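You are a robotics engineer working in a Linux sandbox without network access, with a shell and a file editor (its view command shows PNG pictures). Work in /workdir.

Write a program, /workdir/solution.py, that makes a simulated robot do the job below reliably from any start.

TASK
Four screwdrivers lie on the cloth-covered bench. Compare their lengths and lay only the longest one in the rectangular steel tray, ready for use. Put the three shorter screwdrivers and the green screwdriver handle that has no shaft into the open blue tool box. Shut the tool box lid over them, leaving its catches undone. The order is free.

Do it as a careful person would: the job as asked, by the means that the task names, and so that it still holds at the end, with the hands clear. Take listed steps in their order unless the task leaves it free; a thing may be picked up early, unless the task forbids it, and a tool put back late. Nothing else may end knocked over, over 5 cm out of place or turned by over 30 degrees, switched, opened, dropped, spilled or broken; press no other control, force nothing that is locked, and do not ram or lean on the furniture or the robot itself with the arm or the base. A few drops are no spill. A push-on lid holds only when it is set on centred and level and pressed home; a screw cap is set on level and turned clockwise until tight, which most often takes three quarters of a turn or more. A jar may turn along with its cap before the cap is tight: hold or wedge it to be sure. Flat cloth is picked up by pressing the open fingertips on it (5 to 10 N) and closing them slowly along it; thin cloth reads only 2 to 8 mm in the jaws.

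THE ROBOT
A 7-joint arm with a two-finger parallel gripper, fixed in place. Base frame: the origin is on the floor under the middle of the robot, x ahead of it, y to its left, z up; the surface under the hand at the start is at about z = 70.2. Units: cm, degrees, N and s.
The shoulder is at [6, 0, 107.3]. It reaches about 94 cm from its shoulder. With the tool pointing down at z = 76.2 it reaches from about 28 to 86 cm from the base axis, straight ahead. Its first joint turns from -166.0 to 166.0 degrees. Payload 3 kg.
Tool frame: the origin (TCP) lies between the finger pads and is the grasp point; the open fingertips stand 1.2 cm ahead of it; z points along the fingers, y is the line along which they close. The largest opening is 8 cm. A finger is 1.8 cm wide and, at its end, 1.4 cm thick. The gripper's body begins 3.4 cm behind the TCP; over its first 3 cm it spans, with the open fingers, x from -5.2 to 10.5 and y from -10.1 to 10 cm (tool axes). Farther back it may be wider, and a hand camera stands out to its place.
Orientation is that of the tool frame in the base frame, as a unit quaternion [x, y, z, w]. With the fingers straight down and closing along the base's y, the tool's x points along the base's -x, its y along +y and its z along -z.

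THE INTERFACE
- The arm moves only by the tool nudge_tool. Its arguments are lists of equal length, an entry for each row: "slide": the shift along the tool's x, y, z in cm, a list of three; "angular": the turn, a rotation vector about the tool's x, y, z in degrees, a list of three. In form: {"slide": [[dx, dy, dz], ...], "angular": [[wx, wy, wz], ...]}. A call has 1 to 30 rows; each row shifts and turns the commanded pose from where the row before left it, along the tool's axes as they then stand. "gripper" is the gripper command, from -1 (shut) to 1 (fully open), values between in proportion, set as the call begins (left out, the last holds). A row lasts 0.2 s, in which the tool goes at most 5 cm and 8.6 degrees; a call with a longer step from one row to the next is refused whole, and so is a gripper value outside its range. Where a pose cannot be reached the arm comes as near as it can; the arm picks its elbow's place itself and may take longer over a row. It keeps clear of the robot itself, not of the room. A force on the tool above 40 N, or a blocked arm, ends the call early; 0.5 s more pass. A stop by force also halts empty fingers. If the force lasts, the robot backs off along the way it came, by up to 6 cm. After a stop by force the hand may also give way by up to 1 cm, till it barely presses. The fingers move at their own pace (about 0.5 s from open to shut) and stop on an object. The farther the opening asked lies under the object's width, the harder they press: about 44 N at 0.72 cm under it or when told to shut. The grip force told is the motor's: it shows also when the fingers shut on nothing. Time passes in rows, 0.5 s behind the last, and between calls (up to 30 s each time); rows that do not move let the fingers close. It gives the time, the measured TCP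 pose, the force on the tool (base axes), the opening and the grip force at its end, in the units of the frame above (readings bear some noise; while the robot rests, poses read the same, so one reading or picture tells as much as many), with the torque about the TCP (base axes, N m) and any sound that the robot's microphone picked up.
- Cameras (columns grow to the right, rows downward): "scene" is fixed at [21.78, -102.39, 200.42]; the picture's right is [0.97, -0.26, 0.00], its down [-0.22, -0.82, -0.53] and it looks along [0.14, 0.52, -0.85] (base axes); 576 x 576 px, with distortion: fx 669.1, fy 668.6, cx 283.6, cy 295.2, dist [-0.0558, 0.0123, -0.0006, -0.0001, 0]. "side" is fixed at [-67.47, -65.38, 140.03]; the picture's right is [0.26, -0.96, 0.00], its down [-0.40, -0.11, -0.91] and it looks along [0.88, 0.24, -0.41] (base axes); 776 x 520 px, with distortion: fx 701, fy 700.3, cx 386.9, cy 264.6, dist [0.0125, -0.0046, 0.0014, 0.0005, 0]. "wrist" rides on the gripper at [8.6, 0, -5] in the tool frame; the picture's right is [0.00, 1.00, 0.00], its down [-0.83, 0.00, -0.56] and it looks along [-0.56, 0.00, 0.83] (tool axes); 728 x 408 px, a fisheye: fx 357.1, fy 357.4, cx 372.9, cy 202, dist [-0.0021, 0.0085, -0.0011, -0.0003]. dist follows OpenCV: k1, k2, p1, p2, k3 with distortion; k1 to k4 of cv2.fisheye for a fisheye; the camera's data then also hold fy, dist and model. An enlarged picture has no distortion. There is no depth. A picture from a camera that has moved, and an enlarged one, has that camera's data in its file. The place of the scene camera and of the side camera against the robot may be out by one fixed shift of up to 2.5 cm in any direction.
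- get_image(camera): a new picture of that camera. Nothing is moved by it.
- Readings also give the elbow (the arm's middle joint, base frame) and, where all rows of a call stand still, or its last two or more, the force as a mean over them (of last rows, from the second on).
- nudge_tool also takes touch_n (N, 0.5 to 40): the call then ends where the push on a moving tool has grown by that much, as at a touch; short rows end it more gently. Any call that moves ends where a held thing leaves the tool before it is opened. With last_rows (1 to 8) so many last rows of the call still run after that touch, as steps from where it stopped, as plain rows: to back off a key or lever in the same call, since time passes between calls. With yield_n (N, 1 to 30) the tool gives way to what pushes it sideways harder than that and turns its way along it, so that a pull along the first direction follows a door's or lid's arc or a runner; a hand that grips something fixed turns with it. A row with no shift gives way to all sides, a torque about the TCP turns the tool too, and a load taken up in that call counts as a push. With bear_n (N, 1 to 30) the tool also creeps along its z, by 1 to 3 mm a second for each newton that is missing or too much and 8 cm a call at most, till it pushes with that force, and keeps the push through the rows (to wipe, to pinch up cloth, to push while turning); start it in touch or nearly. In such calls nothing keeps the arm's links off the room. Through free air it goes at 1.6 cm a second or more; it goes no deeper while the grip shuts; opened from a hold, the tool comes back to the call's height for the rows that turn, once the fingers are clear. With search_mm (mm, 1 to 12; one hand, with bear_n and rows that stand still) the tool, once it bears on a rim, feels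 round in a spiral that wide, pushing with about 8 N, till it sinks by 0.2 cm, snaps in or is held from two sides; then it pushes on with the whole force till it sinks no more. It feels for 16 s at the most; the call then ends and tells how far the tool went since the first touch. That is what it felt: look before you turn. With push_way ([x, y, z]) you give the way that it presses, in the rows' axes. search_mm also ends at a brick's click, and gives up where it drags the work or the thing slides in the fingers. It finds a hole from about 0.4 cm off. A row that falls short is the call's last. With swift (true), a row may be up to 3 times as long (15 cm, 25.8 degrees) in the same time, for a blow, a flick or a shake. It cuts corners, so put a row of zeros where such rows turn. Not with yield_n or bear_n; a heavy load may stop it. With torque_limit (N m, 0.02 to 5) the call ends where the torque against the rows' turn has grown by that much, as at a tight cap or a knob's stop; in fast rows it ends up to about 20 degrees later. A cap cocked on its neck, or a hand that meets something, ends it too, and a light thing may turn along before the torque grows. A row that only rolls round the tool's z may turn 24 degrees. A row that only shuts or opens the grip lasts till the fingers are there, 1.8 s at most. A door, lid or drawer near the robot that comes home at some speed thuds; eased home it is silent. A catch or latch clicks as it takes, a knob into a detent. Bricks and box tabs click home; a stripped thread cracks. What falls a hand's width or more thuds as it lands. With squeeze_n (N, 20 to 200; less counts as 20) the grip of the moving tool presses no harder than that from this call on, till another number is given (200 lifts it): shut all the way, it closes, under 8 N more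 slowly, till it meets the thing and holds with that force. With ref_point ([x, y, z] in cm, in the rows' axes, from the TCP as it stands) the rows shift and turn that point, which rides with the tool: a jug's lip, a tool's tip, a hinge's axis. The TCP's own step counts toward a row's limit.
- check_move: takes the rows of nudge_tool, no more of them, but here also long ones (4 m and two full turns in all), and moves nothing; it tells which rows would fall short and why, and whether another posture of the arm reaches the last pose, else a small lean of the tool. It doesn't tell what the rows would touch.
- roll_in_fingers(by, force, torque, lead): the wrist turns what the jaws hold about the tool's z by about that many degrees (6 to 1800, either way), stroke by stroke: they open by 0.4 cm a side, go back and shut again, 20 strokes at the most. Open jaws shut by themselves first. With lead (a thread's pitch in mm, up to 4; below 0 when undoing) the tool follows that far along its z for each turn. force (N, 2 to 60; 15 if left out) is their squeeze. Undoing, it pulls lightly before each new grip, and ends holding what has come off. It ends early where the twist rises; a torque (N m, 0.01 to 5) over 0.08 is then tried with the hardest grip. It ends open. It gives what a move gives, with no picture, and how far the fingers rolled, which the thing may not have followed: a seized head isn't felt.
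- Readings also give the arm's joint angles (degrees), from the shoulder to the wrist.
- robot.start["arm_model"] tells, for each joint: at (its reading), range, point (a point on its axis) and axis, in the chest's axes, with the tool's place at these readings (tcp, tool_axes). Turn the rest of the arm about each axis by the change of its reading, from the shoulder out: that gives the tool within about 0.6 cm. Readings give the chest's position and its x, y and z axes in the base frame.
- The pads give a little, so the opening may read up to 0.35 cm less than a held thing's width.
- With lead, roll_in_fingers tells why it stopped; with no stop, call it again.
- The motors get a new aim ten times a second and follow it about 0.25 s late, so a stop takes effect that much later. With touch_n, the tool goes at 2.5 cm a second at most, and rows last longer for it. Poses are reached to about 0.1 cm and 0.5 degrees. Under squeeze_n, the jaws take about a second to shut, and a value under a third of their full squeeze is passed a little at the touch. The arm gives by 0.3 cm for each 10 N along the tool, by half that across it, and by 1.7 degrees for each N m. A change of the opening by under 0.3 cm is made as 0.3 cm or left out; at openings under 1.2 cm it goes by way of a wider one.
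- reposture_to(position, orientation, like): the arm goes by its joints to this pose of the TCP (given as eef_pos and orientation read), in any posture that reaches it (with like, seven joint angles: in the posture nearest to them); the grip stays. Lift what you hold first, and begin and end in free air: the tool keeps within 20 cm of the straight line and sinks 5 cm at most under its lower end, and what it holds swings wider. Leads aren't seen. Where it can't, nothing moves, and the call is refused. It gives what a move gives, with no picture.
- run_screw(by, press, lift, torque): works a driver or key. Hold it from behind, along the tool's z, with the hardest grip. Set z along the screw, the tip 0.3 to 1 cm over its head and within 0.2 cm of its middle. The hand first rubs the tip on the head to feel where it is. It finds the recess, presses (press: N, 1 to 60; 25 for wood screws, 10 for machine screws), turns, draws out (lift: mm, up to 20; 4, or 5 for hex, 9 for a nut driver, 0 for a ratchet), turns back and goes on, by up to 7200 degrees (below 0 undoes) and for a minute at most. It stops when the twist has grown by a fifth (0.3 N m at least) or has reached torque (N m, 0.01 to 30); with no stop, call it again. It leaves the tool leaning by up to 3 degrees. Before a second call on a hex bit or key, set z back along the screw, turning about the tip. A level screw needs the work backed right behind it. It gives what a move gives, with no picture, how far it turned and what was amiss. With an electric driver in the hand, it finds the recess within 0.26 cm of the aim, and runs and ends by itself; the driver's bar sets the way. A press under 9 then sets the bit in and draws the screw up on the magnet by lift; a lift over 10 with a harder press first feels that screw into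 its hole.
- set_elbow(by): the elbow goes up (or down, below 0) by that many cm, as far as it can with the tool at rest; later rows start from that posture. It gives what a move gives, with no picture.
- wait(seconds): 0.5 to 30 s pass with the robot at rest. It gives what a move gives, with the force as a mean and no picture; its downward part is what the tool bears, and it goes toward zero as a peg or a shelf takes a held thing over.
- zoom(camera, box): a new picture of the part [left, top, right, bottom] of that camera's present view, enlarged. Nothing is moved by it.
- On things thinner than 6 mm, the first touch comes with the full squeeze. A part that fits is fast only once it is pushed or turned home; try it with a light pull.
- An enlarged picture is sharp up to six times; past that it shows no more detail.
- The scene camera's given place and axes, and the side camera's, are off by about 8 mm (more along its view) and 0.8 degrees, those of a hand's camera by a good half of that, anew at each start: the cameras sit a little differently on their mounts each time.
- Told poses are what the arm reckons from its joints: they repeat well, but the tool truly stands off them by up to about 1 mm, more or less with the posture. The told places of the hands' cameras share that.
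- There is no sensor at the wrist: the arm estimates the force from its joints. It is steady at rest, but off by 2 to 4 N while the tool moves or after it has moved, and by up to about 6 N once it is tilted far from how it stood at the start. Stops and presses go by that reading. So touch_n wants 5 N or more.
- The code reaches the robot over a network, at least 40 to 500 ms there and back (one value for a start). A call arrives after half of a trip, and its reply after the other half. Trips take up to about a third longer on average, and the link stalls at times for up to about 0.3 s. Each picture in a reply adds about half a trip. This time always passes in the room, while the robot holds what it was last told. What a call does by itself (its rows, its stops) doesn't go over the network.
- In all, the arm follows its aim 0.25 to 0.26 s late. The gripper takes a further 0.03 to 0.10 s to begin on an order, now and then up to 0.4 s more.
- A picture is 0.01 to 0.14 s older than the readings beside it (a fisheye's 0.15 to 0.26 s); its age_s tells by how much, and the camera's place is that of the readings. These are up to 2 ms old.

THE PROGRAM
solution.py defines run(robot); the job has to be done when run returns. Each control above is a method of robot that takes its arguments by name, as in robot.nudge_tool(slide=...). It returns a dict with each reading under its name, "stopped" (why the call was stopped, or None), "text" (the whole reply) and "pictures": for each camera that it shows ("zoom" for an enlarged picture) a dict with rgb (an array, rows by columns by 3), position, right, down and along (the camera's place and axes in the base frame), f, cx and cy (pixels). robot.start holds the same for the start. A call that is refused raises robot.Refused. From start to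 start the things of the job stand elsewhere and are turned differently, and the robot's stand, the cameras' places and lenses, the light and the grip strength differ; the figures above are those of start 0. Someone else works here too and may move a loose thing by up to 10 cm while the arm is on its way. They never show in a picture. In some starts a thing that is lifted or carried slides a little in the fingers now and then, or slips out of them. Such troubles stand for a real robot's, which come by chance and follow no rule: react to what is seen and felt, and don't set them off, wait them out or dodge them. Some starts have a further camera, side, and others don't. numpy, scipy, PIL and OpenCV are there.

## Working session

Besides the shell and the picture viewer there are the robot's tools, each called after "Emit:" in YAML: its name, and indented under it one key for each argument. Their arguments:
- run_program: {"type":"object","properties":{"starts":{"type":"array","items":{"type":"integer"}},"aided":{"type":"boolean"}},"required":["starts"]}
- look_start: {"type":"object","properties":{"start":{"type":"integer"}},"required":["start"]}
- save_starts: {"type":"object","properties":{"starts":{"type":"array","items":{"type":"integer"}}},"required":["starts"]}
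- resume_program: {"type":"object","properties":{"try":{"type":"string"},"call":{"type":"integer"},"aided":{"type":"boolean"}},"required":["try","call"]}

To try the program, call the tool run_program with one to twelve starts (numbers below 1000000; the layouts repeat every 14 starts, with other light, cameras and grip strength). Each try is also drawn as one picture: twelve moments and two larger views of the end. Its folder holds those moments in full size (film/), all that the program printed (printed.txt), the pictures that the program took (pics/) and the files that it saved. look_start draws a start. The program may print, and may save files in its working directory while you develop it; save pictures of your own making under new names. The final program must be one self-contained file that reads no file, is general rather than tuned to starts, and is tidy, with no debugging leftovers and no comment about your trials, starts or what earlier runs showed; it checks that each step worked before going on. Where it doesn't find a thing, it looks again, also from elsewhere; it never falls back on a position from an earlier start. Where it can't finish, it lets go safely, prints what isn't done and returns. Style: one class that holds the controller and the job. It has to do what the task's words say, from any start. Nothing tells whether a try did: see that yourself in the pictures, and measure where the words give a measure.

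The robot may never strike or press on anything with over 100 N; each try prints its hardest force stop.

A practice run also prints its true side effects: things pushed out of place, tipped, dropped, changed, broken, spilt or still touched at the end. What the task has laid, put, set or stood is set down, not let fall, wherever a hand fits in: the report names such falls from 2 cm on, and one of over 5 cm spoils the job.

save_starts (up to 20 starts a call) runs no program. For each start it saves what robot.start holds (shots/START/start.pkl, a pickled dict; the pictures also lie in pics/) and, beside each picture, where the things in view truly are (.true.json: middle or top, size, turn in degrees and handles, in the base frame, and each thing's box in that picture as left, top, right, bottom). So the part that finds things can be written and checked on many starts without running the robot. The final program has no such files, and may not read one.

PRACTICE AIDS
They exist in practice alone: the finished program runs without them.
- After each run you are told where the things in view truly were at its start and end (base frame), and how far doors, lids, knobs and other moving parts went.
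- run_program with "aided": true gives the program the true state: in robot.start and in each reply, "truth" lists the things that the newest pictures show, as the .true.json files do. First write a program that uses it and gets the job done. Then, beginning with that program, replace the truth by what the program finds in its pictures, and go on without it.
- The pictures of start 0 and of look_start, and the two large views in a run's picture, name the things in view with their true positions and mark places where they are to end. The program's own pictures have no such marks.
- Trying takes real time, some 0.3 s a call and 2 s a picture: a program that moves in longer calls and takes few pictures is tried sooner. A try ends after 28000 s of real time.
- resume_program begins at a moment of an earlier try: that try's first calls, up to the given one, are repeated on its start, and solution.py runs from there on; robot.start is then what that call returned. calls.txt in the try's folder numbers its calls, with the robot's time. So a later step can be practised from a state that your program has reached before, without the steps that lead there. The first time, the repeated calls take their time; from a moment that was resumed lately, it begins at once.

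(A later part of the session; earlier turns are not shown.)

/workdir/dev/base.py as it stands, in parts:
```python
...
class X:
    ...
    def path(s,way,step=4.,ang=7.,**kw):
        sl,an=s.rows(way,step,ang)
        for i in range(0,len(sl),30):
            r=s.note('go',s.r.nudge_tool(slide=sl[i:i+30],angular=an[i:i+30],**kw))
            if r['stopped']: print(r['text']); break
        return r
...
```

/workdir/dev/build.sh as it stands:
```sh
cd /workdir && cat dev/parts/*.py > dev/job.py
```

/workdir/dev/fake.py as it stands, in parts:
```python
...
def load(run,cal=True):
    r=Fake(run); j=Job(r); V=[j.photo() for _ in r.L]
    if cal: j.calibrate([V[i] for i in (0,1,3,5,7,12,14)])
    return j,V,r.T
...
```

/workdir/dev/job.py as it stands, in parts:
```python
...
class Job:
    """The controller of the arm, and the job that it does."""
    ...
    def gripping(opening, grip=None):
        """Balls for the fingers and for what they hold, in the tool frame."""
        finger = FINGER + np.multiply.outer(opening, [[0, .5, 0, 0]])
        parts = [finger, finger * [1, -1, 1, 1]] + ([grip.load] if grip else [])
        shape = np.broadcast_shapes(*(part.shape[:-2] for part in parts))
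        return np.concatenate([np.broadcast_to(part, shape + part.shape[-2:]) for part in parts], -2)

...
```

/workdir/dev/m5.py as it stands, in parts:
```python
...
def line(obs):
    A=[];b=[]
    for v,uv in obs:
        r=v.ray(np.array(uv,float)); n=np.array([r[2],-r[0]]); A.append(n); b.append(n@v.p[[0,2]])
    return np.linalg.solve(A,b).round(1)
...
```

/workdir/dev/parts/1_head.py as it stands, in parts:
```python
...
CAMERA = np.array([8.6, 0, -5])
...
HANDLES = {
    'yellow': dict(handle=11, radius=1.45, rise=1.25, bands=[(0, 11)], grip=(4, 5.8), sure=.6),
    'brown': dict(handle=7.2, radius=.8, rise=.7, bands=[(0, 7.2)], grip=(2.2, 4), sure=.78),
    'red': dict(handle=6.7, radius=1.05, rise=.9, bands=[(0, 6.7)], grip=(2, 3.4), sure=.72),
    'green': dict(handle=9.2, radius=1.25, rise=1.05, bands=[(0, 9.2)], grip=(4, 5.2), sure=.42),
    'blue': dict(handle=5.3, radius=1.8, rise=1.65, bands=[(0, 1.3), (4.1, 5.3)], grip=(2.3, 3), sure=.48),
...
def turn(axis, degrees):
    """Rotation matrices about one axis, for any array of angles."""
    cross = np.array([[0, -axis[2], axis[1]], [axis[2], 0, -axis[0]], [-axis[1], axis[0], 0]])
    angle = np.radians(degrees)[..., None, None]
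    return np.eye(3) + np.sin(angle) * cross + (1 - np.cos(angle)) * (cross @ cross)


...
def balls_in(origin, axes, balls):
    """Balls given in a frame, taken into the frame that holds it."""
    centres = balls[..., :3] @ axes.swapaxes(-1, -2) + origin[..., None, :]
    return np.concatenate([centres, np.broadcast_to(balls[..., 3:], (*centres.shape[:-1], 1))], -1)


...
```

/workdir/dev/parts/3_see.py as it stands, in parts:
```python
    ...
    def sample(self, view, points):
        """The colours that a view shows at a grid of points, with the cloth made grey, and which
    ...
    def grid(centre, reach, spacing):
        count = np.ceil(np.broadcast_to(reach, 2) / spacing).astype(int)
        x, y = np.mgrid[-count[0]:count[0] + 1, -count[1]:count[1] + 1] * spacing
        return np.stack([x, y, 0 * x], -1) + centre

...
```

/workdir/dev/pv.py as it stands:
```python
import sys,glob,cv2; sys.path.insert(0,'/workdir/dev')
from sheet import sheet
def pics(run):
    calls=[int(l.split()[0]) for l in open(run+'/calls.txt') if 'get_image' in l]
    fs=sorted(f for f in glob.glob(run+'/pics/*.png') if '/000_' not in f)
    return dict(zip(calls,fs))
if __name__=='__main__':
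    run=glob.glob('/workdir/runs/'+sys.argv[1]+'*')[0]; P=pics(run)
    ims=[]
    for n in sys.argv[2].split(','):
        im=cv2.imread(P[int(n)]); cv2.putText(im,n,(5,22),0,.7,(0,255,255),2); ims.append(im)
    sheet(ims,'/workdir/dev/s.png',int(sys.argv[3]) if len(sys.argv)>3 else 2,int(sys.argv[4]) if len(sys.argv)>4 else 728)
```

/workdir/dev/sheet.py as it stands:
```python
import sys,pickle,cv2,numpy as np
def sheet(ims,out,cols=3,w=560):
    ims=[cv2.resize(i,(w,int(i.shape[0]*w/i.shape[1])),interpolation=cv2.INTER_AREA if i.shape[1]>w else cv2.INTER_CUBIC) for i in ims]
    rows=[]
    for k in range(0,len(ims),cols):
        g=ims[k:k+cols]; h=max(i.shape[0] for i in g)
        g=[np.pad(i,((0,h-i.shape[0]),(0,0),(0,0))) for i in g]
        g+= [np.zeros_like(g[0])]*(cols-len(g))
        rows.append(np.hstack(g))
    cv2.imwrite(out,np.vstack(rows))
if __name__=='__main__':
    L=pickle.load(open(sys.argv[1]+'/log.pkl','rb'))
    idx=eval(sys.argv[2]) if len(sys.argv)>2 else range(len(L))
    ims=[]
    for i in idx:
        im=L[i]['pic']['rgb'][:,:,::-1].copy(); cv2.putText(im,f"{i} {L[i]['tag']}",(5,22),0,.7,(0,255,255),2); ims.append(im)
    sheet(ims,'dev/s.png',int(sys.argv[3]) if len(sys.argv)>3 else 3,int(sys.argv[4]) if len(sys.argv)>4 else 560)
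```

Emit:
run_program:
  starts: [56,57]
  aided: true

```text
start 56: the program ran to its end; ended at 1122 s after 536 calls; force stops 0; side effects: none; picture: runs/010_start56/film.png
truly, at the start (base frame, cm): large screwdriver middle [29.1, -29.9, 71.5], turned -89.0 degrees; tool tray top [61.0, -30.1, 70.6], turned -88.0 degrees; thin screwdriver middle [43.9, -55.8, 70.9], turned 155.0 degrees; short screwdriver middle [39.6, -18.2, 71.1], turned 43.0 degrees; stubby screwdriver middle [39.9, -70.4, 71.8], turned 115.0 degrees; screwdriver handle middle [29.9, -61.0, 71.3], turned -30.0 degrees; tool box lid middle [97.7, 1.4, 88.8], turned to 92.6 degrees (shut 0.0, open 105.0); spray bottle trigger middle [56.8, 16.2, 92.7], turned to -0.0 degrees (shut 0.0, open 20.0); spanner middle [34.0, -7.6, 70.6], turned -10.0 degrees; grease brush middle [45.0, 2.4, 70.8], turned -78.0 degrees
truly, at the end (base frame, cm): large screwdriver middle [61.1, -30.3, 71.9], turned -65.0 degrees; tool tray top [61.1, -30.2, 70.6], turned -88.0 degrees; thin screwdriver middle [83.5, 7.8, 71.3], turned 10.0 degrees; toolbox top [84.0, 1.4, 70.6], turned -90.0 degrees; short screwdriver middle [83.4, 2.7, 71.5], turned -1.0 degrees; stubby screwdriver middle [49.9, -43.5, 71.6], turned 135.0 degrees; screwdriver handle middle [85.8, -1.9, 71.7], turned 163.0 degrees; tool box lid middle [97.7, 1.4, 88.8], turned to 92.6 degrees (shut 0.0, open 105.0); tool box right catch middle [72.5, -8.6, 76.7], turned to 80.0 degrees (shut 0.0, open 80.0); tool box middle [83.9, 1.4, 75.0], turned -90.0 degrees; tool box left catch middle [72.5, 11.4, 76.7], turned to 80.0 degrees (shut 0.0, open 80.0); steel plate middle [68.5, -0.1, 70.4], turned -87.0 degrees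; steel tumbler middle [64.0, -9.6, 75.2], turned -90.0 degrees; spray bottle trigger middle [56.8, 16.2, 92.7], turned to -0.0 degrees (shut 0.0, open 20.0); spray bottle middle [60.0, 14.4, 83.7], turned -30.0 degrees; grease tin middle [58.0, 0.4, 71.6], turned -80.0 degrees
truly, parts that move: tool box lid turns from 0 (shut) to 105 (open) degrees: 92.6 at the start, 92.6 to 92.6 on the way, 92.6 at the end; spray bottle trigger turns from 0 (shut) to 20 (open) degrees: -0 at the start, -0 to -0 on the way, -0 at the end; tool box right catch turns from 0 (shut) to 80 (open) degrees: 80 at the start, 80 to 80 on the way, 80 at the end; tool box left catch turns from 0 (shut) to 80 (open) degrees: 80 at the start, 80 to 80 on the way, 80 at the end; kitchen scale tare button slides from 0 (shut) to 2 (open) mm: -0 at the start, -0 to -0 on the way, -0 at the end
; the commanded pose now lies on the row's line, as far along as the tool got [51.01, -43.98, 74.7] [-1.1, -1.4, 1.1] 5.54
  glide short 463 2.05 [-1.1, -1.4, 1.1]
The blue tool: the fingers missed it.
  find 475 blue 3 1.08 [51.44, -44.81] 129.0 ([0.1, -0.2, 0.3], -6)
  length blue 8.1
  plan 475 blue [52.1, 46.5, 54.9, 47.8] pick [1.0, -11.0, -15.0] [-62.0, 28.0, -1.0] put [84.6, -6.9, 73.1] [-24.0, 28.0, -10.0] fall 0.04 gap 0.43 45
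  find 481 blue 1 0.99 [51.27, -44.64] 129.0 ([0.3, -0.2, 0.3], -6)
   STOP 482 nudge_tool stopped in row 10: the force on the tool changed by as much as was asked; the commanded pose now lies on the row's line, as far along as the tool got [50.99, -43.93, 74.58] [-0.5, -3.4, 0.3] 5.57
  glide short 482 1.94 [-0.5, -3.4, 0.3]
The blue tool: the fingers missed it.
  find 495 blue 3 1.07 [51.44, -44.81] 129.0 ([0.1, -0.2, 0.3], -6)
  length blue 8.1
  plan 495 blue [53.4, 47.1, 54.5, 47.9] pick [1.0, -11.0, 1.0] [-62.0, 24.0, -1.0] put [84.7, -6.6, 73.1] [-29.0, 24.0, -5.0] fall 0.01 gap 0.3 43
  find 501 blue 1 0.96 [51.27, -44.64] 130.0 ([0.3, -0.2, 0.3], -5)
   STOP 502 nudge_tool stopped in row 9: the force on the tool changed by as much as was asked; the commanded pose now lies on the row's line, as far along as the tool got [50.93, -43.96, 74.55] [-0.1, -2.2, 1.9] 5.54
  glide short 502 1.88 [-0.1, -2.2, 1.9]
The blue tool: the fingers missed it.
  find 514 blue 3 1.07 [51.44, -44.81] 129.0 ([0.1, -0.2, 0.3], -6)
  length blue 8.1
  plan 514 blue [50.7, 47.7, 54.1, 47.8] pick [3.0, -11.0, -7.0] [-61.0, 26.0, -3.0] put [84.7, -6.6, 73.2] [-27.0, 26.0, -5.0] fall 0.14 gap 0.36 43
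  find 520 blue 1 0.97 [51.27, -44.64] 129.0 ([0.3, -0.2, 0.3], -6)
   STOP 521 nudge_tool stopped in row 9: the force on the tool changed by as much as was asked; the commanded pose now lies on the row's line, as far along as the tool got [50.95, -43.92, 74.62] [-1.8, -1.5, 1.9] 5.52
  glide short 521 2.0 [-1.8, -1.5, 1.9]
The blue tool: the fingers missed it.
  tray 530 0.69 [60.92, -30.09, 73.0] 93.0
  find 530 yellow 2 1.0 [58.55, -24.91] -62.94 ([-0.1, -0.0, -0.0], 2)
  find 536 brown 2 0.62 [80.09, 7.29] 9.93 ([-0.0, 0.1, 0.0], 0)
  find 536 red 2 1.1 [80.82, 2.83] -1.01 ([-0.2, 0.1, 0.0], 0)
  find 536 green 2 0.83 [85.66, -1.75] 162.85 ([0.2, -0.1, -0.0], 0)
  find 536 blue 2 -0.01 [57.69, -45.71] 176.0 ([-5.0, -3.9, 0.3], 41)
Not done: a tool does not lie where it belongs.
end 536 1121.5 1493.13 [0.05, -0.06, 1.16, 0.1, -0.03, 0.05] 70.2

start 57: the program ran to its end; ended at 492 s after 225 calls; force stops 0; side effects: none; picture: runs/010_start57/film.png
truly, at the start (base frame, cm): large screwdriver middle [30.2, -40.2, 71.5], turned -129.0 degrees; tool tray top [62.2, -39.6, 70.6], turned 167.0 degrees; thin screwdriver middle [43.9, -42.2, 70.9], turned -81.0 degrees; toolbox top [84.0, -4.0, 70.6], turned -90.0 degrees; short screwdriver middle [51.9, -20.3, 71.1], turned -42.0 degrees; stubby screwdriver middle [35.8, -72.5, 71.8], turned -87.0 degrees; screwdriver handle middle [29.0, -58.7, 71.3], turned 1.0 degrees; tool box lid middle [97.7, -4.0, 88.8], turned to 92.6 degrees (shut 0.0, open 105.0); spray bottle trigger middle [56.8, 10.8, 92.7], turned to -0.0 degrees (shut 0.0, open 20.0); kitchen scale tare button middle [65.1, 35.0, 89.9], slid to -0.0 (shut 0.0, open 0.2); spray bottle middle [60.0, 9.0, 83.7], turned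 -30.0 degrees
truly, at the end (base frame, cm): large screwdriver middle [62.3, -39.8, 71.9], turned -36.0 degrees; tool tray top [62.2, -39.6, 70.6], turned 167.0 degrees; thin screwdriver middle [83.5, 1.2, 71.3], turned -7.0 degrees; short screwdriver middle [82.7, -4.8, 71.5], turned 13.0 degrees; stubby screwdriver middle [85.7, -14.4, 72.2], turned 24.0 degrees; screwdriver handle middle [81.0, -9.6, 71.7], turned 0.0 degrees; tool box lid middle [83.7, -4.5, 83.8], turned to -0.0 degrees (shut 0.0, open 105.0); spray bottle trigger middle [56.8, 10.8, 92.7], turned to -0.0 degrees (shut 0.0, open 20.0); kitchen scale tare button middle [65.1, 35.0, 89.9], slid to -0.0 (shut 0.0, open 0.2); spray bottle middle [60.0, 9.0, 83.7], turned -30.0 degrees; kitchen scale middle [73.7, 40.5, 88.9], turned -90.0 degrees; tool box left catch middle [72.4, 5.5, 76.7], turned to 80.0 degrees (shut 0.0, open 80.0)
truly, parts that move: tool box lid turns from 0 (shut) to 105 (open) degrees: 92.6 at the start, -0 to 92.7 on the way, -0 at the end; spray bottle trigger turns from 0 (shut) to 20 (open) degrees: -0 at the start, -0 to -0 on the way, -0 at the end; kitchen scale tare button slides from 0 (shut) to 2 (open) mm: -0 at the start, -0 to -0 on the way, -0 at the end; tool box left catch turns from 0 (shut) to 80 (open) degrees: 80 at the start, 80 to 80 on the way, 80 at the end; tool box right catch turns from 0 (shut) to 80 (open) degrees: 80 at the start, 80 to 80 on the way, 80 at the end
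]
      T 167 stubby screwdriver [35.8, -72.5, 71.9] -> [35.7, -72.3, 83.9] -88.0 1
      T 168 stubby screwdriver [35.7, -72.3, 83.9] -> [32.4, -65.0, 84.2] -88.0 1
      T 169 stubby screwdriver [32.4, -65.0, 84.2] -> [27.9, -53.9, 84.0] -88.0 1
      T 170 stubby screwdriver [27.9, -53.9, 84.0] -> [57.6, -39.4, 86.4] -24.0 5
      T 171 stubby screwdriver [57.6, -39.4, 86.4] -> [75.5, -10.1, 89.0] 37.0 13
      T 172 stubby screwdriver [75.5, -10.1, 89.0] -> [84.4, -11.6, 85.1] 38.0 13
      T 175 stubby screwdriver [84.3, -11.6, 85.1] -> [85.4, -12.3, 73.2] 37.0 13
      T 176 stubby screwdriver [85.4, -12.3, 73.2] -> [85.8, -13.9, 72.2] 24.0 22
  find 180 blue 1 0.77 [84.1, -14.47] 26.07 ([0.3, 0.2, 0.1], 2)
  tray 188 0.41 [62.17, -39.59, 73.0] 167.0
  find 188 yellow 2 1.03 [57.58, -36.13] -35.12 ([-0.1, 0.2, -0.0], 1)
  find 195 brown 2 0.75 [80.33, 2.06] -6.89 ([0.1, -0.0, 0.0], 0)
  find 195 red 2 1.11 [80.45, -4.81] 12.67 ([-0.1, 0.0, 0.0], 0)
  find 195 green 2 0.76 [81.21, -9.16] 0.71 ([0.1, -0.1, -0.0], 1)
  find 195 blue 2 0.65 [83.68, -14.8] 27.07 ([-0.2, 0.0, 0.1], 3)
  box 205 [83.97, -4.06, 269.91, 92.88] 3 [(3.4, 0.12)]
  lidplan 205 [22.2, 10.8, 1.9, 1.9] 0.0 [94.92, -14.08, 99.05] [180.0, -39.0, 0.0] [180.0, -11.0, 0.0]
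  shut 212 3.6 17.8 [3.3, 4.2, -1.9]
      T 213 thin screwdriver [83.6, 1.7, 71.3] -> [83.4, 1.3, 71.3] -8.0 0
      T 213 short screwdriver [82.8, -4.3, 71.5] -> [82.5, -4.7, 71.5] 12.0 0
      T 213 stubby screwdriver [85.7, -13.9, 72.2] -> [85.4, -14.3, 72.2] 23.0 22
      T 213 screwdriver handle [81.1, -9.1, 71.7] -> [80.8, -9.5, 71.7] -1.0 0
      T 213 tool box lid [97.7, -4.1, 88.7] -> [85.7, -4.5, 87.0] 22.3 
      T 213 tool box right catch [72.5, -14.1, 76.7] -> [72.1, -14.3, 76.7] 80.0 
      T 213 tool box [83.9, -4.1, 75.0] -> [83.7, -4.4, 75.0] -90.0 0
      T 213 tool box left catch [72.5, 5.9, 76.7] -> [72.3, 5.7, 76.7] 80.0 
   STOP 213 nudge_tool stopped in row 20: the held thing left the tool; the commanded pose is now the measured one [76.68, -14.33, 90.63] [-2.3, -0.6, -1.0] 1.53
  glide short 213 9.41 [-2.3, -0.6, -1.0]
      T 214 stubby screwdriver [85.4, -14.3, 72.2] -> [85.7, -14.4, 72.2] 24.0 22
      T 214 tool box lid [85.7, -4.5, 87.0] -> [83.7, -4.5, 83.8] -0.0 
      T 214 tool box right catch [72.1, -14.3, 76.7] -> [72.4, -14.5, 76.7] 80.0 
   SOUND 214 heard: thud
  box 225 [83.76, -4.67, 270.11, 1.45] 3 [(7.8, 0.2)]
end 225 491.6 606.97 [-0.18, 0.57, 0.17, -0.54, -0.35, -0.31] 70.2
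```

```bash
cd /workdir; cut -c1-230 runs/010_start56/printed.txt | sed -n 1,140p | grep -v "T.*\(large\|thin\)"
```

```text
  shut 2 0.0 24.5 [0.0, -0.1, 0.0]
  box 56 [83.84, 1.48, 270.16, 93.55] 6 [(8.3, 0.12)]
  tray 56 0.77 [60.92, -30.09, 73.0] 92.0
  find 56 yellow 16 1.06 [29.0, -23.93] -89.0 ([-0.1, 0.0, 0.4], 0)
  find 56 brown 16 0.96 [46.42, -56.84] 155.0 ([0.7, -0.1, 0.4], 0)
  find 56 red 16 1.13 [37.83, -19.76] 43.0 ([-0.0, 0.1, 0.4], 0)
  find 56 green 16 0.82 [30.08, -60.84] -31.0 ([0.1, 0.2, 0.4], -1)
  find 56 blue 16 0.61 [40.74, -72.43] 111.0 ([-0.1, 0.1, 0.5], -4)
  length yellow 22.9
  length brown 13.6
  length red 10.5
  length blue 8.5
  plan 56 yellow [0.4, 0.4, 0.6, 0.7] pick [-0.0, 0.0, -0.0] [-89.0, 2.0, -0.0] put [58.3, -24.7, 72.3] [-64.0, 2.0, -0.0] fall 0.0 gap 1.61 42
  find 63 yellow 1 1.12 [28.83, -23.6] -89.0 ([-0.5, -0.2, -0.0], 0)
  shut 66 2.81 30.9 [0.1, -0.1, 0.2]
  find 76 yellow 1 1.0 [58.47, -24.59] -63.94 ([-0.3, -0.0, -0.0], 1)
  plan 76 brown [17.4, 19.6, 15.4, 7.4] pick [0.0, 0.0, 17.0] [-25.0, 5.0, -0.0] put [79.5, 6.4, 72.8] [-167.0, 8.0, -11.0] fall 0.39 gap 1.35 33
  find 83 brown 1 0.9 [46.66, -57.17] 155.0 ([0.3, 0.1, 0.0], 0)
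  shut 86 1.43 31.2 [1.8, -0.2, -0.8]
  find 99 brown 1 0.5 [80.59, 7.46] 10.93 ([0.5, 0.2, 0.0], 1)
  plan 99 red [13.4, 10.8, 12.2, 2.9] pick [0.0, -0.0, -1.0] [-137.0, 9.0, -0.0] put [79.9, 3.1, 72.6] [-180.0, 10.0, -3.0] fall 0.17 gap 0.65 40
  find 107 red 1 1.13 [38.08, -19.51] 44.0 ([0.3, 0.1, 0.0], 1)
  shut 110 1.93 31.0 [1.4, -0.6, -0.2]
      T 111 short screwdriver [39.6, -18.0, 71.1] -> [39.3, -18.3, 83.0] 45.0 1
      T 112 short screwdriver [39.3, -18.3, 83.0] -> [58.5, -19.7, 84.9] 28.0 11
      T 113 short screwdriver [58.5, -19.7, 84.9] -> [74.6, -11.6, 86.4] 13.0 11
      T 114 short screwdriver [74.6, -11.6, 86.4] -> [83.3, 3.0, 87.5] 0.0 17
      T 115 short screwdriver [83.3, 3.0, 87.5] -> [83.3, 2.9, 83.5] 0.0 17
      T 116 short screwdriver [83.3, 2.9, 83.5] -> [83.3, 3.0, 83.1] 0.0 36
      T 118 short screwdriver [83.3, 3.0, 83.1] -> [83.3, 3.1, 71.6] 0.0 35
  glide short 118 0.43 [2.3, 0.3, 6.5]
      T 119 short screwdriver [83.3, 3.1, 71.6] -> [83.4, 2.7, 71.5] -1.0 60
  glide short 121 0.36 [2.5, -0.1, -0.4]
  find 123 red 1 1.0 [81.15, 2.91] -1.01 ([0.1, 0.2, 0.0], 0)
  plan 123 green [6.7, 4.9, 6.1, 5.7] pick [-0.0, -0.0, 5.0] [149.0, 25.0, 0.0] put [84.7, -1.8, 72.5] [-18.0, 25.0, 0.0] fall 0.04 gap 1.09 32
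  find 131 green 1 0.85 [30.25, -61.09] -210.0 ([0.3, 0.1, -0.0], -180)
  shut 134 2.39 31.4 [1.6, 0.3, 1.7]
      T 135 screwdriver handle [29.9, -60.9, 71.3] -> [29.7, -60.7, 83.3] -30.0 0
      T 136 screwdriver handle [29.7, -60.7, 83.3] -> [26.6, -52.8, 83.7] -30.0 0
      T 137 screwdriver handle [26.6, -52.8, 83.7] -> [22.3, -42.2, 83.4] -30.0 0
      T 138 screwdriver handle [22.3, -42.2, 83.4] -> [75.4, -4.1, 88.6] 162.0 34
      T 139 screwdriver handle [75.4, -4.1, 88.6] -> [84.5, -4.6, 84.7] 162.0 34
      T 142 screwdriver handle [84.5, -4.6, 84.7] -> [85.6, -2.2, 71.8] 162.0 34
   STOP 142 nudge_tool stopped in row 11: the force on the tool changed by as much as was asked; the commanded pose now lies on the row's line, as far along as the tool got [84.71, -1.82, 73.12] [1.2, -0.7, 1.0] 2.09
  glide short 142 0.64 [1.2, -0.7, 1.0]
      T 143 screwdriver handle [85.6, -2.2, 71.8] -> [85.8, -1.9, 71.7] 163.0 60
  find 147 green 1 0.69 [85.42, -1.67] 162.85 ([0.4, -0.1, -0.0], 0)
  plan 147 blue [9.7, 3.4, 11.3, 1.4] pick [-0.0, -0.0, 2.0] [-69.0, 8.0, 0.0] put [79.9, -4.9, 72.8] [177.0, 8.0, 7.0] fall 0.01 gap 0.58 39
  find 156 blue 1 0.94 [40.66, -71.85] 116.0 ([0.5, -0.1, 0.1], 1)
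  shut 159 3.47 31.2 [1.8, -2.1, -0.2]
      T 160 stubby screwdriver [39.9, -70.4, 71.9] -> [40.6, -71.8, 71.8] 121.0 22
The blue tool: it slipped out of the fingers.
  find 169 blue 3 1.02 [41.78, -73.57] 123.0 ([-0.0, -0.1, 0.1], 2)
  length blue 8.2
  plan 169 blue [11.2, 3.3, 16.4, 1.5] pick [-0.0, -0.0, -1.0] [-57.0, 11.0, 0.0] put [79.8, -4.8, 72.8] [177.0, 11.0, 7.0] fall 0.01 gap 0.62 39
  find 174 blue 1 0.95 [41.37, -73.24] 122.0 ([0.5, 0.1, 0.1], 1)
  shut 177 3.5 31.3 [1.1, -1.7, -1.2]
      T 178 stubby screwdriver [40.6, -71.8, 71.8] -> [40.9, -72.2, 83.8] 120.0 22
      T 179 stubby screwdriver [40.9, -72.2, 83.8] -> [37.8, -65.3, 84.0] 120.0 22
      T 180 stubby screwdriver [37.8, -65.3, 84.0] -> [32.2, -54.2, 83.9] 120.0 22
      T 181 stubby screwdriver [32.2, -54.2, 83.9] -> [50.0, -43.4, 71.7] 136.0 75
   SOUND 181 heard: thud
The blue tool: it slipped out of the fingers.
  find 190 blue 3 1.05 [51.68, -44.9] 131.0 ([-0.1, -0.3, 0.3], -4)
  length blue 9.6
  plan 190 blue [47.3, 43.4, 50.5, 44.3] pick [1.0, -10.0, 20.0] [-58.0, 28.0, -1.0] put [84.6, -6.9, 73.1] [-23.0, 28.0, -9.0] fall 0.02 gap 0.43 45
  find 197 blue 1 0.99 [51.27, -44.65] 130.0 ([0.3, -0.2, 0.3], -5)
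   STOP 198 nudge_tool stopped in row 9: the force on the tool changed by as much as was asked; the commanded pose now lies on the row's line, as far along as the tool got [50.9, -44.02, 74.56] [-0.6, -2.2, 1.1] 5.54
  glide short 198 1.92 [-0.6, -2.2, 1.1]
The blue tool: the fingers missed it.
  find 210 blue 3 1.07 [51.44, -44.81] 129.0 ([0.1, -0.2, 0.3], -6)
  length blue 8.1
  plan 210 blue [51.6, 47.3, 56.0, 47.9] pick [-0.0, -11.0, 23.0] [-62.0, 29.0, 0.0] put [84.8, -7.1, 73.1] [-26.0, 29.0, -10.0] fall 0.11 gap 0.56 45
  find 216 blue 1 0.98 [51.27, -44.64] 130.0 ([0.3, -0.2, 0.3], -5)
   STOP 217 nudge_tool stopped in row 9: the force on the tool changed by as much as was asked; the commanded pose now lies on the row's line, as far along as the tool got [50.78, -43.93, 74.53] [0.3, -2.2, 1.0] 5.57
  glide short 217 1.92 [0.3, -2.2, 1.0]
The blue tool: the fingers missed it.
  find 229 blue 3 1.08 [51.44, -44.81] 129.0 ([0.1, -0.2, 0.3], -6)
  length blue 8.0
  plan 229 blue [53.1, 46.8, 54.1, 48.0] pick [1.0, -12.0, 7.0] [-62.0, 27.0, -1.0] put [84.9, -6.9, 73.2] [-25.0, 28.0, -8.0] fall 0.09 gap 0.53 45
  find 235 blue 1 1.0 [51.27, -44.64] 130.0 ([0.3, -0.2, 0.3], -5)
   STOP 236 nudge_tool stopped in row 9: the force on the tool changed by as much as was asked; the commanded pose now lies on the row's line, as far along as the tool got [50.93, -43.86, 74.52] [-1.0, -2.8, 0.2] 5.57
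  glide short 236 1.88 [-1.0, -2.8, 0.2]
The blue tool: the fingers missed it.
  find 248 blue 3 1.06 [51.44, -44.81] 129.0 ([0.1, -0.2, 0.3], -6)
  length blue 8.0
  plan 248 blue [51.9, 46.9, 53.6, 47.8] pick [2.0, -11.0, -1.0] [-61.0, 25.0, -2.0] put [84.7, -6.8, 73.3] [-25.0, 27.0, -7.0] fall 0.17 gap 0.47 43
  find 254 blue 1 0.95 [51.27, -44.64] 129.0 ([0.3, -0.2, 0.3], -6)
   STOP 255 nudge_tool stopped in row 9: the force on the tool changed by as much as was asked; the commanded pose now lies on the row's line, as far along as the tool got [50.93, -44.01, 74.61] [-0.7, -3.7, 1.5] 5.54
  glide short 255 1.96 [-0.7, -3.7, 1.5]
The blue tool: the fingers missed it.
  tray 264 0.69 [60.84, -30.09, 73.0] 92.0
  find 264 yellow 2 0.99 [58.55, -24.83] -63.94 ([-0.1, -0.0, -0.0], 1)
  find 270 brown 2 0.68 [80.5, 7.29] 10.93 ([0.4, 0.0, 0.0], 1)
  find 270 red 2 1.08 [80.9, 2.83] -1.01 ([-0.2, 0.1, 0.0], 0)
  find 270 green 2 0.82 [85.66, -1.75] 162.85 ([0.2, -0.1, -0.0], 0)
  find 270 blue 2 -0.03 [59.51, -52.48] 174.0 ([-11.0, -0.4, 0.3], 39)
  find 281 blue 3 1.08 [51.52, -44.81] 129.0 ([0.0, -0.2, 0.3], -6)
  length blue 8.1
  plan 281 blue [45.4, 41.7, 49.5, 41.8] pick [1.0, -10.0, 0.0] [-60.0, 27.0, -1.0] put [85.1, -7.1, 73.2] [-30.0, 26.0, -5.0] fall 0.16 gap 0.67 43
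  find 288 blue 1 0.98 [51.27, -44.65] 130.0 ([0.3, -0.2, 0.3], -5)
   STOP 289 nudge_tool stopped in row 9: the force on the tool changed by as much as was asked; the commanded pose now lies on the row's line, as far along as the tool got [50.76, -43.99, 74.5] [-0.9, -1.8, 2.3] 5.54
  glide short 289 1.9 [-0.9, -1.8, 2.3]
The blue tool: the fingers missed it.
  find 301 blue 3 1.07 [51.44, -44.82] 129.0 ([0.1, -0.2, 0.3], -6)
  length blue 8.0
  plan 301 blue [46.3, 44.4, 50.7, 43.6] pick [-2.0, -8.0, -0.0] [-60.0, 9.0, 2.0] put [80.2, -4.9, 72.9] [179.0, 9.0, 6.0] fall 0.03 gap 0.54 39
  find 307 blue 1 1.0 [51.27, -44.49] 131.0 ([0.4, -0.3, 0.3], -4)
   STOP 308 nudge_tool stopped in row 9: the force on the tool changed by as much as was asked; the commanded pose now lies on the row's line, as far along as the tool got [50.87, -44.14, 74.22] [0.3, 0.2, 2.9] 5.57
  glide short 308 1.75 [0.3, 0.2, 2.9]
The blue tool: the fingers missed it.
  find 322 blue 3 1.06 [51.44, -44.82] 129.0 ([0.1, -0.2, 0.3], -6)
  length blue 8.0
  plan 322 blue [46.7, 44.6, 50.6, 43.6] pick [-1.0, -8.0, 3.0] [-60.0, 9.0, 1.0] put [80.2, -4.9, 72.9] [180.0, 9.0, 6.0] fall 0.03 gap 0.53 39
  find 328 blue 1 0.98 [51.27, -44.49] 131.0 ([0.4, -0.3, 0.3], -4)
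   STOP 329 nudge_tool stopped in row 9: the force on the tool changed by as much as was asked; the commanded pose now lies on the row's line, as far along as the tool got [50.95, -44.1, 74.25] [0.9, 0.7, 2.1] 5.57
  glide short 329 1.75 [0.9, 0.7, 2.1]
The blue tool: the fingers missed it.
  find 343 blue 3 1.08 [51.44, -44.82] 129.0 ([0.1, -0.2, 0.3], -6)
  length blue 8.1
  plan 343 blue [47.0, 42.9, 50.0, 43.6] pick [1.0, -10.0, 2.0] [-61.0, 26.0, -1.0] put [84.6, -6.8, 73.0] [-24.0, 26.0, -7.0] fall 0.01 gap 0.47 45
  find 349 blue 1 1.0 [51.27, -44.65] 130.0 ([0.3, -0.2, 0.3], -5)
   STOP 350 nudge_tool stopped in row 9: the force on the tool changed by as much as was asked; the commanded pose now lies on the row's line, as far along as the tool got [50.86, -44.09, 74.54] [-0.6, -2.5, 0.5] 5.54
  glide short 350 1.91 [-0.6, -2.5, 0.5]
The blue tool: the fingers missed it.
  find 363 blue 3 1.07 [51.44, -44.82] 129.0 ([0.1, -0.2, 0.3], -6)
```

View /workdir/runs/010_start56/film.png

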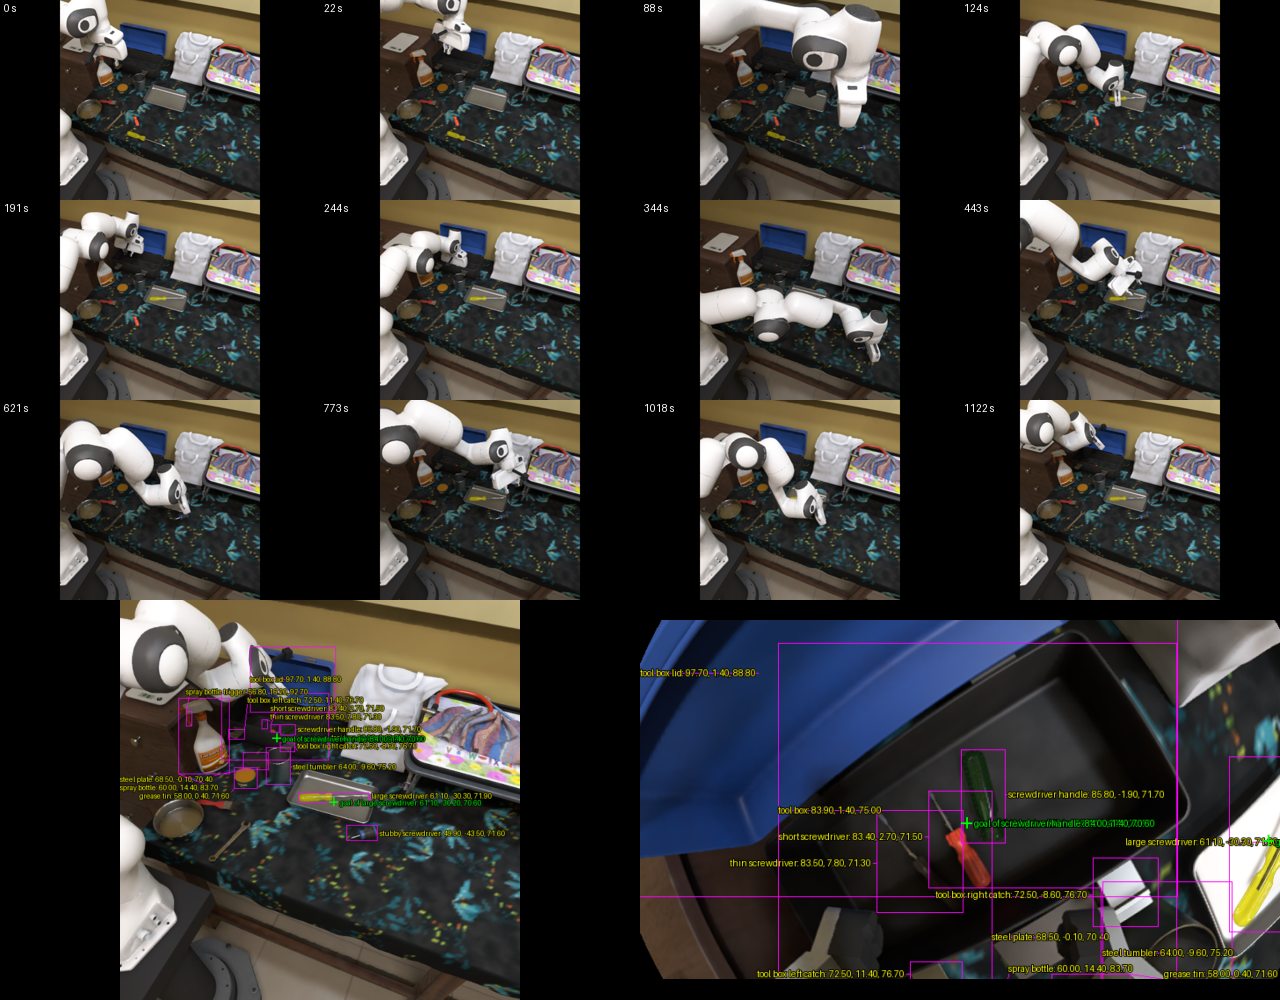

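```bash
cd /workdir && cut -c1-230 runs/010_start56/printed.txt | sed -n 1,110p | grep "T.*\(large\|thin\)"; echo; cut -c1-200 runs/010_start57/printed.txt | grep -v '  find\|length' | head -75; python3 dev/pv.py 010_start56 156,174,197,187
```

```text
      T 65 large screwdriver [29.1, -29.9, 71.5] -> [28.8, -29.9, 71.5] -89.0 1
      T 67 large screwdriver [28.8, -29.9, 71.5] -> [31.8, -32.9, 85.6] -89.0 1
      T 68 large screwdriver [31.8, -32.9, 85.6] -> [61.8, -31.6, 83.7] -64.0 9
      T 71 large screwdriver [61.8, -31.7, 83.7] -> [60.9, -30.3, 72.2] -64.0 11
      T 72 large screwdriver [60.9, -30.3, 72.2] -> [61.1, -30.2, 71.9] -65.0 0
      T 87 thin screwdriver [43.8, -55.9, 70.9] -> [42.4, -53.8, 81.9] 154.0 1
      T 88 thin screwdriver [42.4, -53.8, 81.9] -> [30.6, -37.5, 81.8] 154.0 0
      T 89 thin screwdriver [30.6, -37.5, 81.8] -> [58.4, -21.3, 86.5] 81.0 10
      T 90 thin screwdriver [58.4, -21.3, 86.5] -> [74.2, 6.1, 91.9] 12.0 12
      T 91 thin screwdriver [74.2, 6.1, 91.9] -> [83.2, 6.8, 83.9] 12.0 12
      T 94 thin screwdriver [83.2, 6.8, 83.9] -> [83.6, 7.4, 71.7] 12.0 19
      T 95 thin screwdriver [83.6, 7.4, 71.7] -> [83.5, 7.8, 71.3] 10.0 0
   STOP 160 nudge_tool stopped in row 6: the held thing left the tool; the commanded pose is now the measured one [40.86, -72.28, 78.29] [1.9, -1.0, -0.5] 0.0
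   STOP 181 reposture_to the held thing left the tool; the commanded pose is now the measured one [45.25, -46.06, 86.04] [3.8, 1.5, -0.1] 0.0

  shut 2 0.0 33.1 [-0.1, 0.0, 0.0]
  box 57 [83.95, -4.06, 269.94, 93.28] 6 [(10.7, 0.15)]
  tray 57 0.78 [62.17, -39.68, 73.0] 167.0
  plan 66 yellow [0.2, 0.7, 0.2, 0.3] pick [0.0, -0.0, 0.0] [-128.0, -1.0, 0.0] put [57.3, -36.0, 72.3] [-37.0, -1.0, -0.0] fall 0.0 gap 1.58 46
  shut 75 2.79 43.0 [1.0, -0.2, 0.8]
      T 76 large screwdriver [30.1, -40.1, 71.5] -> [28.7, -42.0, 83.2] -129.0 0
      T 77 large screwdriver [28.7, -42.0, 83.2] -> [57.0, -35.3, 83.0] -37.0 0
      T 78 large screwdriver [57.0, -35.3, 83.0] -> [64.5, -40.4, 82.9] -37.0 0
      T 81 large screwdriver [64.4, -40.4, 83.0] -> [62.3, -39.8, 71.9] -37.0 0
  plan 86 brown [17.3, 25.1, 16.1, 8.3] pick [0.0, -0.0, 3.0] [99.0, 2.0, -0.0] put [80.3, 2.2, 73.0] [167.0, 7.0, -7.0] fall 0.58 gap 1.28 32
  shut 96 1.39 42.9 [0.3, -0.4, -0.7]
      T 97 thin screwdriver [43.8, -42.2, 70.9] -> [43.9, -41.9, 82.9] -80.0 1
      T 98 thin screwdriver [43.9, -41.9, 82.9] -> [37.6, -35.5, 83.0] -80.0 1
      T 99 thin screwdriver [37.6, -35.5, 83.0] -> [65.6, -26.7, 85.7] -48.0 4
      T 100 thin screwdriver [65.6, -26.7, 85.7] -> [82.9, 1.0, 88.7] -13.0 7
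      T 101 thin screwdriver [82.9, 1.0, 88.7] -> [83.0, 1.0, 84.8] -13.0 7
      T 104 thin screwdriver [82.9, 1.0, 84.8] -> [83.5, 1.6, 71.9] -13.0 7
      T 105 thin screwdriver [83.5, 1.6, 71.9] -> [83.6, 1.7, 71.3] -7.0 0
  plan 109 red [13.1, 14.7, 13.1, 6.2] pick [0.0, 0.0, 6.0] [137.0, 3.0, -0.0] put [79.9, -5.3, 72.7] [-166.0, 5.0, -9.0] fall 0.27 gap 1.08 32
  shut 119 1.9 43.2 [0.5, 1.0, -0.3]
      T 120 short screwdriver [52.0, -20.3, 71.1] -> [51.7, -19.9, 83.2] -42.0 0
      T 121 short screwdriver [51.7, -19.9, 83.2] -> [51.7, -20.0, 87.2] -42.0 0
      T 122 short screwdriver [51.7, -20.0, 87.2] -> [71.2, -15.9, 86.7] -15.0 5
      T 123 short screwdriver [71.2, -15.9, 86.7] -> [83.1, -4.9, 83.8] 14.0 9
      T 126 short screwdriver [83.1, -4.9, 83.8] -> [82.9, -4.4, 71.8] 14.0 9
      T 127 short screwdriver [82.9, -4.4, 71.8] -> [82.8, -4.3, 71.5] 13.0 0
  plan 131 green [8.1, 10.0, 7.7, 7.6] pick [0.0, 0.0, 0.0] [-180.0, 1.0, -0.0] put [81.0, -8.9, 72.7] [180.0, 4.0, -1.0] fall 0.3 gap 0.29 40
  shut 142 2.35 42.8 [-0.2, -0.3, -1.0]
      T 143 screwdriver handle [29.0, -58.7, 71.3] -> [28.6, -58.6, 83.2] 2.0 0
      T 144 screwdriver handle [28.6, -58.6, 83.2] -> [25.4, -50.1, 83.3] 2.0 0
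      T 145 screwdriver handle [25.4, -50.1, 83.3] -> [54.2, -37.6, 85.4] 1.0 2
      T 146 screwdriver handle [54.2, -37.6, 85.4] -> [72.5, -7.9, 88.0] -1.0 4
      T 147 screwdriver handle [72.5, -7.9, 88.0] -> [81.5, -9.0, 84.0] -1.0 4
      T 150 screwdriver handle [81.5, -9.0, 84.0] -> [81.2, -9.0, 72.1] -1.0 4
      T 151 screwdriver handle [81.2, -9.0, 72.1] -> [81.1, -9.1, 71.7] 0.0 0
  plan 155 blue [15.2, 15.1, 11.2, 7.1] pick [-1.0, -1.0, -2.0] [92.0, 1.0, 1.0] put [83.8, -13.3, 74.0] [-141.0, 11.0, 10.0] fall 0.84 gap 0.46 39
  shut 166 3.43 43.2 [0.7, -0.4, -0.3]
      T 167 stubby screwdriver [35.8, -72.5, 71.9] -> [35.7, -72.3, 83.9] -88.0 1
      T 168 stubby screwdriver [35.7, -72.3, 83.9] -> [32.4, -65.0, 84.2] -88.0 1
      T 169 stubby screwdriver [32.4, -65.0, 84.2] -> [27.9, -53.9, 84.0] -88.0 1
      T 170 stubby screwdriver [27.9, -53.9, 84.0] -> [57.6, -39.4, 86.4] -24.0 5
      T 171 stubby screwdriver [57.6, -39.4, 86.4] -> [75.5, -10.1, 89.0] 37.0 13
      T 172 stubby screwdriver [75.5, -10.1, 89.0] -> [84.4, -11.6, 85.1] 38.0 13
      T 175 stubby screwdriver [84.3, -11.6, 85.1] -> [85.4, -12.3, 73.2] 37.0 13
      T 176 stubby screwdriver [85.4, -12.3, 73.2] -> [85.8, -13.9, 72.2] 24.0 22
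  tray 188 0.41 [62.17, -39.59, 73.0] 167.0
  box 205 [83.97, -4.06, 269.91, 92.88] 3 [(3.4, 0.12)]
  lidplan 205 [22.2, 10.8, 1.9, 1.9] 0.0 [94.92, -14.08, 99.05] [180.0, -39.0, 0.0] [180.0, -11.0, 0.0]
  shut 212 3.6 17.8 [3.3, 4.2, -1.9]
      T 213 thin screwdriver [83.6, 1.7, 71.3] -> [83.4, 1.3, 71.3] -8.0 0
      T 213 short screwdriver [82.8, -4.3, 71.5] -> [82.5, -4.7, 71.5] 12.0 0
      T 213 stubby screwdriver [85.7, -13.9, 72.2] -> [85.4, -14.3, 72.2] 23.0 22
      T 213 screwdriver handle [81.1, -9.1, 71.7] -> [80.8, -9.5, 71.7] -1.0 0
      T 213 tool box lid [97.7, -4.1, 88.7] -> [85.7, -4.5, 87.0] 22.3 
      T 213 tool box right catch [72.5, -14.1, 76.7] -> [72.1, -14.3, 76.7] 80.0 
      T 213 tool box [83.9, -4.1, 75.0] -> [83.7, -4.4, 75.0] -90.0 0
      T 213 tool box left catch [72.5, 5.9, 76.7] -> [72.3, 5.7, 76.7] 80.0 
   STOP 213 nudge_tool stopped in row 20: the held thing left the tool; the commanded pose is now the measured one [76.68, -14.33, 90.63] [-2.3, -0.6, -1.0] 1.53
  glide short 213 9.41 [-2.3, -0.6, -1.0]
      T 214 stubby screwdriver [85.4, -14.3, 72.2] -> [85.7, -14.4, 72.2] 24.0 22
      T 214 tool box lid [85.7, -4.5, 87.0] -> [83.7, -4.5, 83.8] -0.0 
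      T 214 tool box right catch [72.1, -14.3, 76.7] -> [72.4, -14.5, 76.7] 80.0 
   SOUND 214 heard: thud
  box 225 [83.76, -4.67, 270.11, 1.45] 3 [(7.8, 0.2)]
end 225 491.6 606.97 [-0.18, 0.57, 0.17, -0.54, -0.35, -0.31] 70.2
```

View /workdir/dev/s.png

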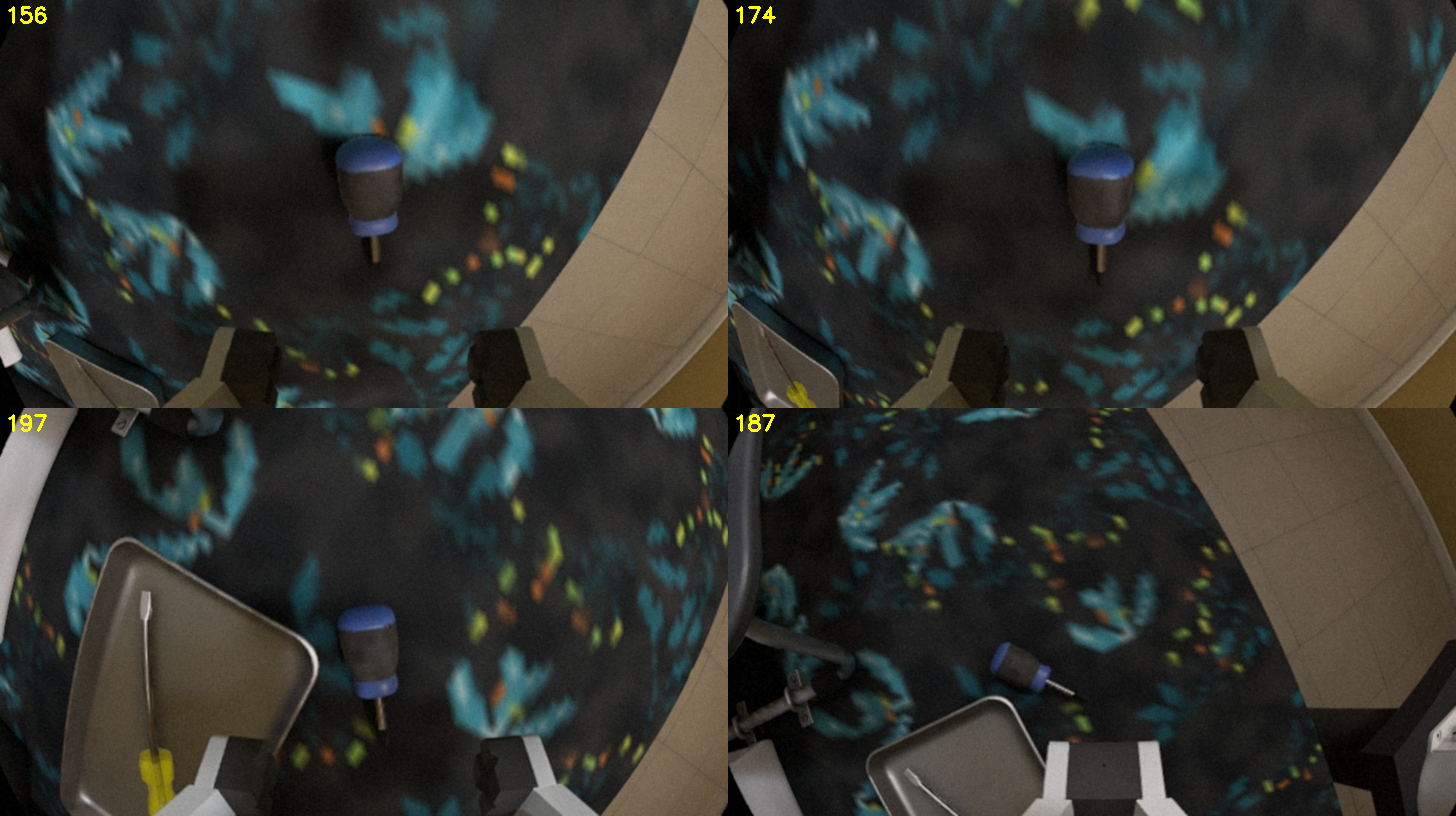

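```bash
cd /workdir && cat > dev/replay.py <<'E'
from fake import *
import json,re
from pv import pics
from types import SimpleNamespace as NS
def view(path,width=6):
    d=json.load(open(path[:-4]+'.json')); rgb=cv2.imread(path)[:,:,::-1].copy()
    A=Rot.from_matrix(np.array([d['right'],d['down'],d['along']]).T).as_matrix(); p=np.array(d['position'])
    C=np.array([[0,1,0],[-.829,0,-.559],[-.559,0,.829]]).T; R=A@C.T; tcp=p-R@CAMERA
    return NS(rgb=rgb,place=p,axes=A,fingers=balls_in(tcp,R,Job.gripping(width)),d=d,tcp=tcp,R=R)
def job(run):
    run=glob.glob('/workdir/runs/'+run+'*')[0]; n=int(run.split('start')[1])
    r=NS(start=pickle.load(open('/workdir/shots/%d/start.pkl'%(n%14),'rb'))); j=Job(r); P=pics(run)
    d=json.load(open(run+'/pics/000_wrist.json')); j.lens=dict(j.lens); j.lens.update({k:d[k] for k in ('f','fy','cx','cy','dist') if k in d})
    txt=open(run+'/printed.txt').read(); m=re.search(r'^end .*?(\[.*\]) ([\d.]+)',txt,re.M)
    if m: j.mount=np.array(eval(m[1]))
    m=re.search(r'^cloth (\[.*\])',txt,re.M)
    if m: j.cloth=np.array(eval(m[1]))
    return j,P,txt
E
cat > dev/t_prof.py <<'E'
from replay import *
ims=[]
for run,items in (('010_start56',[(156,[40.66,-71.85],116,'blue'),(174,[41.37,-73.24],122,'blue'),(63,[28.83,-23.6],-89,'yellow'),(83,[46.66,-57.17],155,'brown'),(107,[38.08,-19.51],44,'red'),(131,[30.25,-61.09],-210,'green')]),):
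    j,P,txt=job(run)
    for n,c,yaw,col in items:
        H=HANDLES[col]; v=view(P[n]); L=j.grid(np.array([5.5,0,0]),(6.5,2.5),.02)
        butt=np.array([*c,70.2+H['rise']])-H['handle']/2*turn(Z,yaw)[:,0]
        im=np.clip(j.sample(v,L@turn(Z,yaw).T+butt)[0]*1.6,0,255).astype(np.uint8).transpose(1,0,2)[:,:,::-1].copy()
        for k in range(12): cv2.line(im,(50+50*k,0),(50+50*k,12),(255,255,255),1); cv2.putText(im,str(k),(46+50*k,28),0,.45,(255,255,255),1)
        for s in (-1,1): cv2.line(im,(0,int(125+s*50*H['radius'])),(650,int(125+s*50*H['radius'])),(0,0,255),1)
        ims.append(im)
sheet(ims,'dev/s.png',2,651)
E
python3 dev/t_prof.py; cat runs/010_start56/pics/000_wrist.json | head -c 700
```

```text
{"position": [28.62, -9.66, 117.67], "right": [-0.0004, 1.0, 0.0004], "down": [0.8276, 0.0002, 0.5614], "along": [0.5614, 0.0005, -0.8276], "f": 357.1, "cx": 372.9, "cy": 202.0, "fy": 357.4, "dist": [-0.0021, 0.0085, -0.0011, -0.0003], "model": "fisheye", "age_s": 0.253}
```

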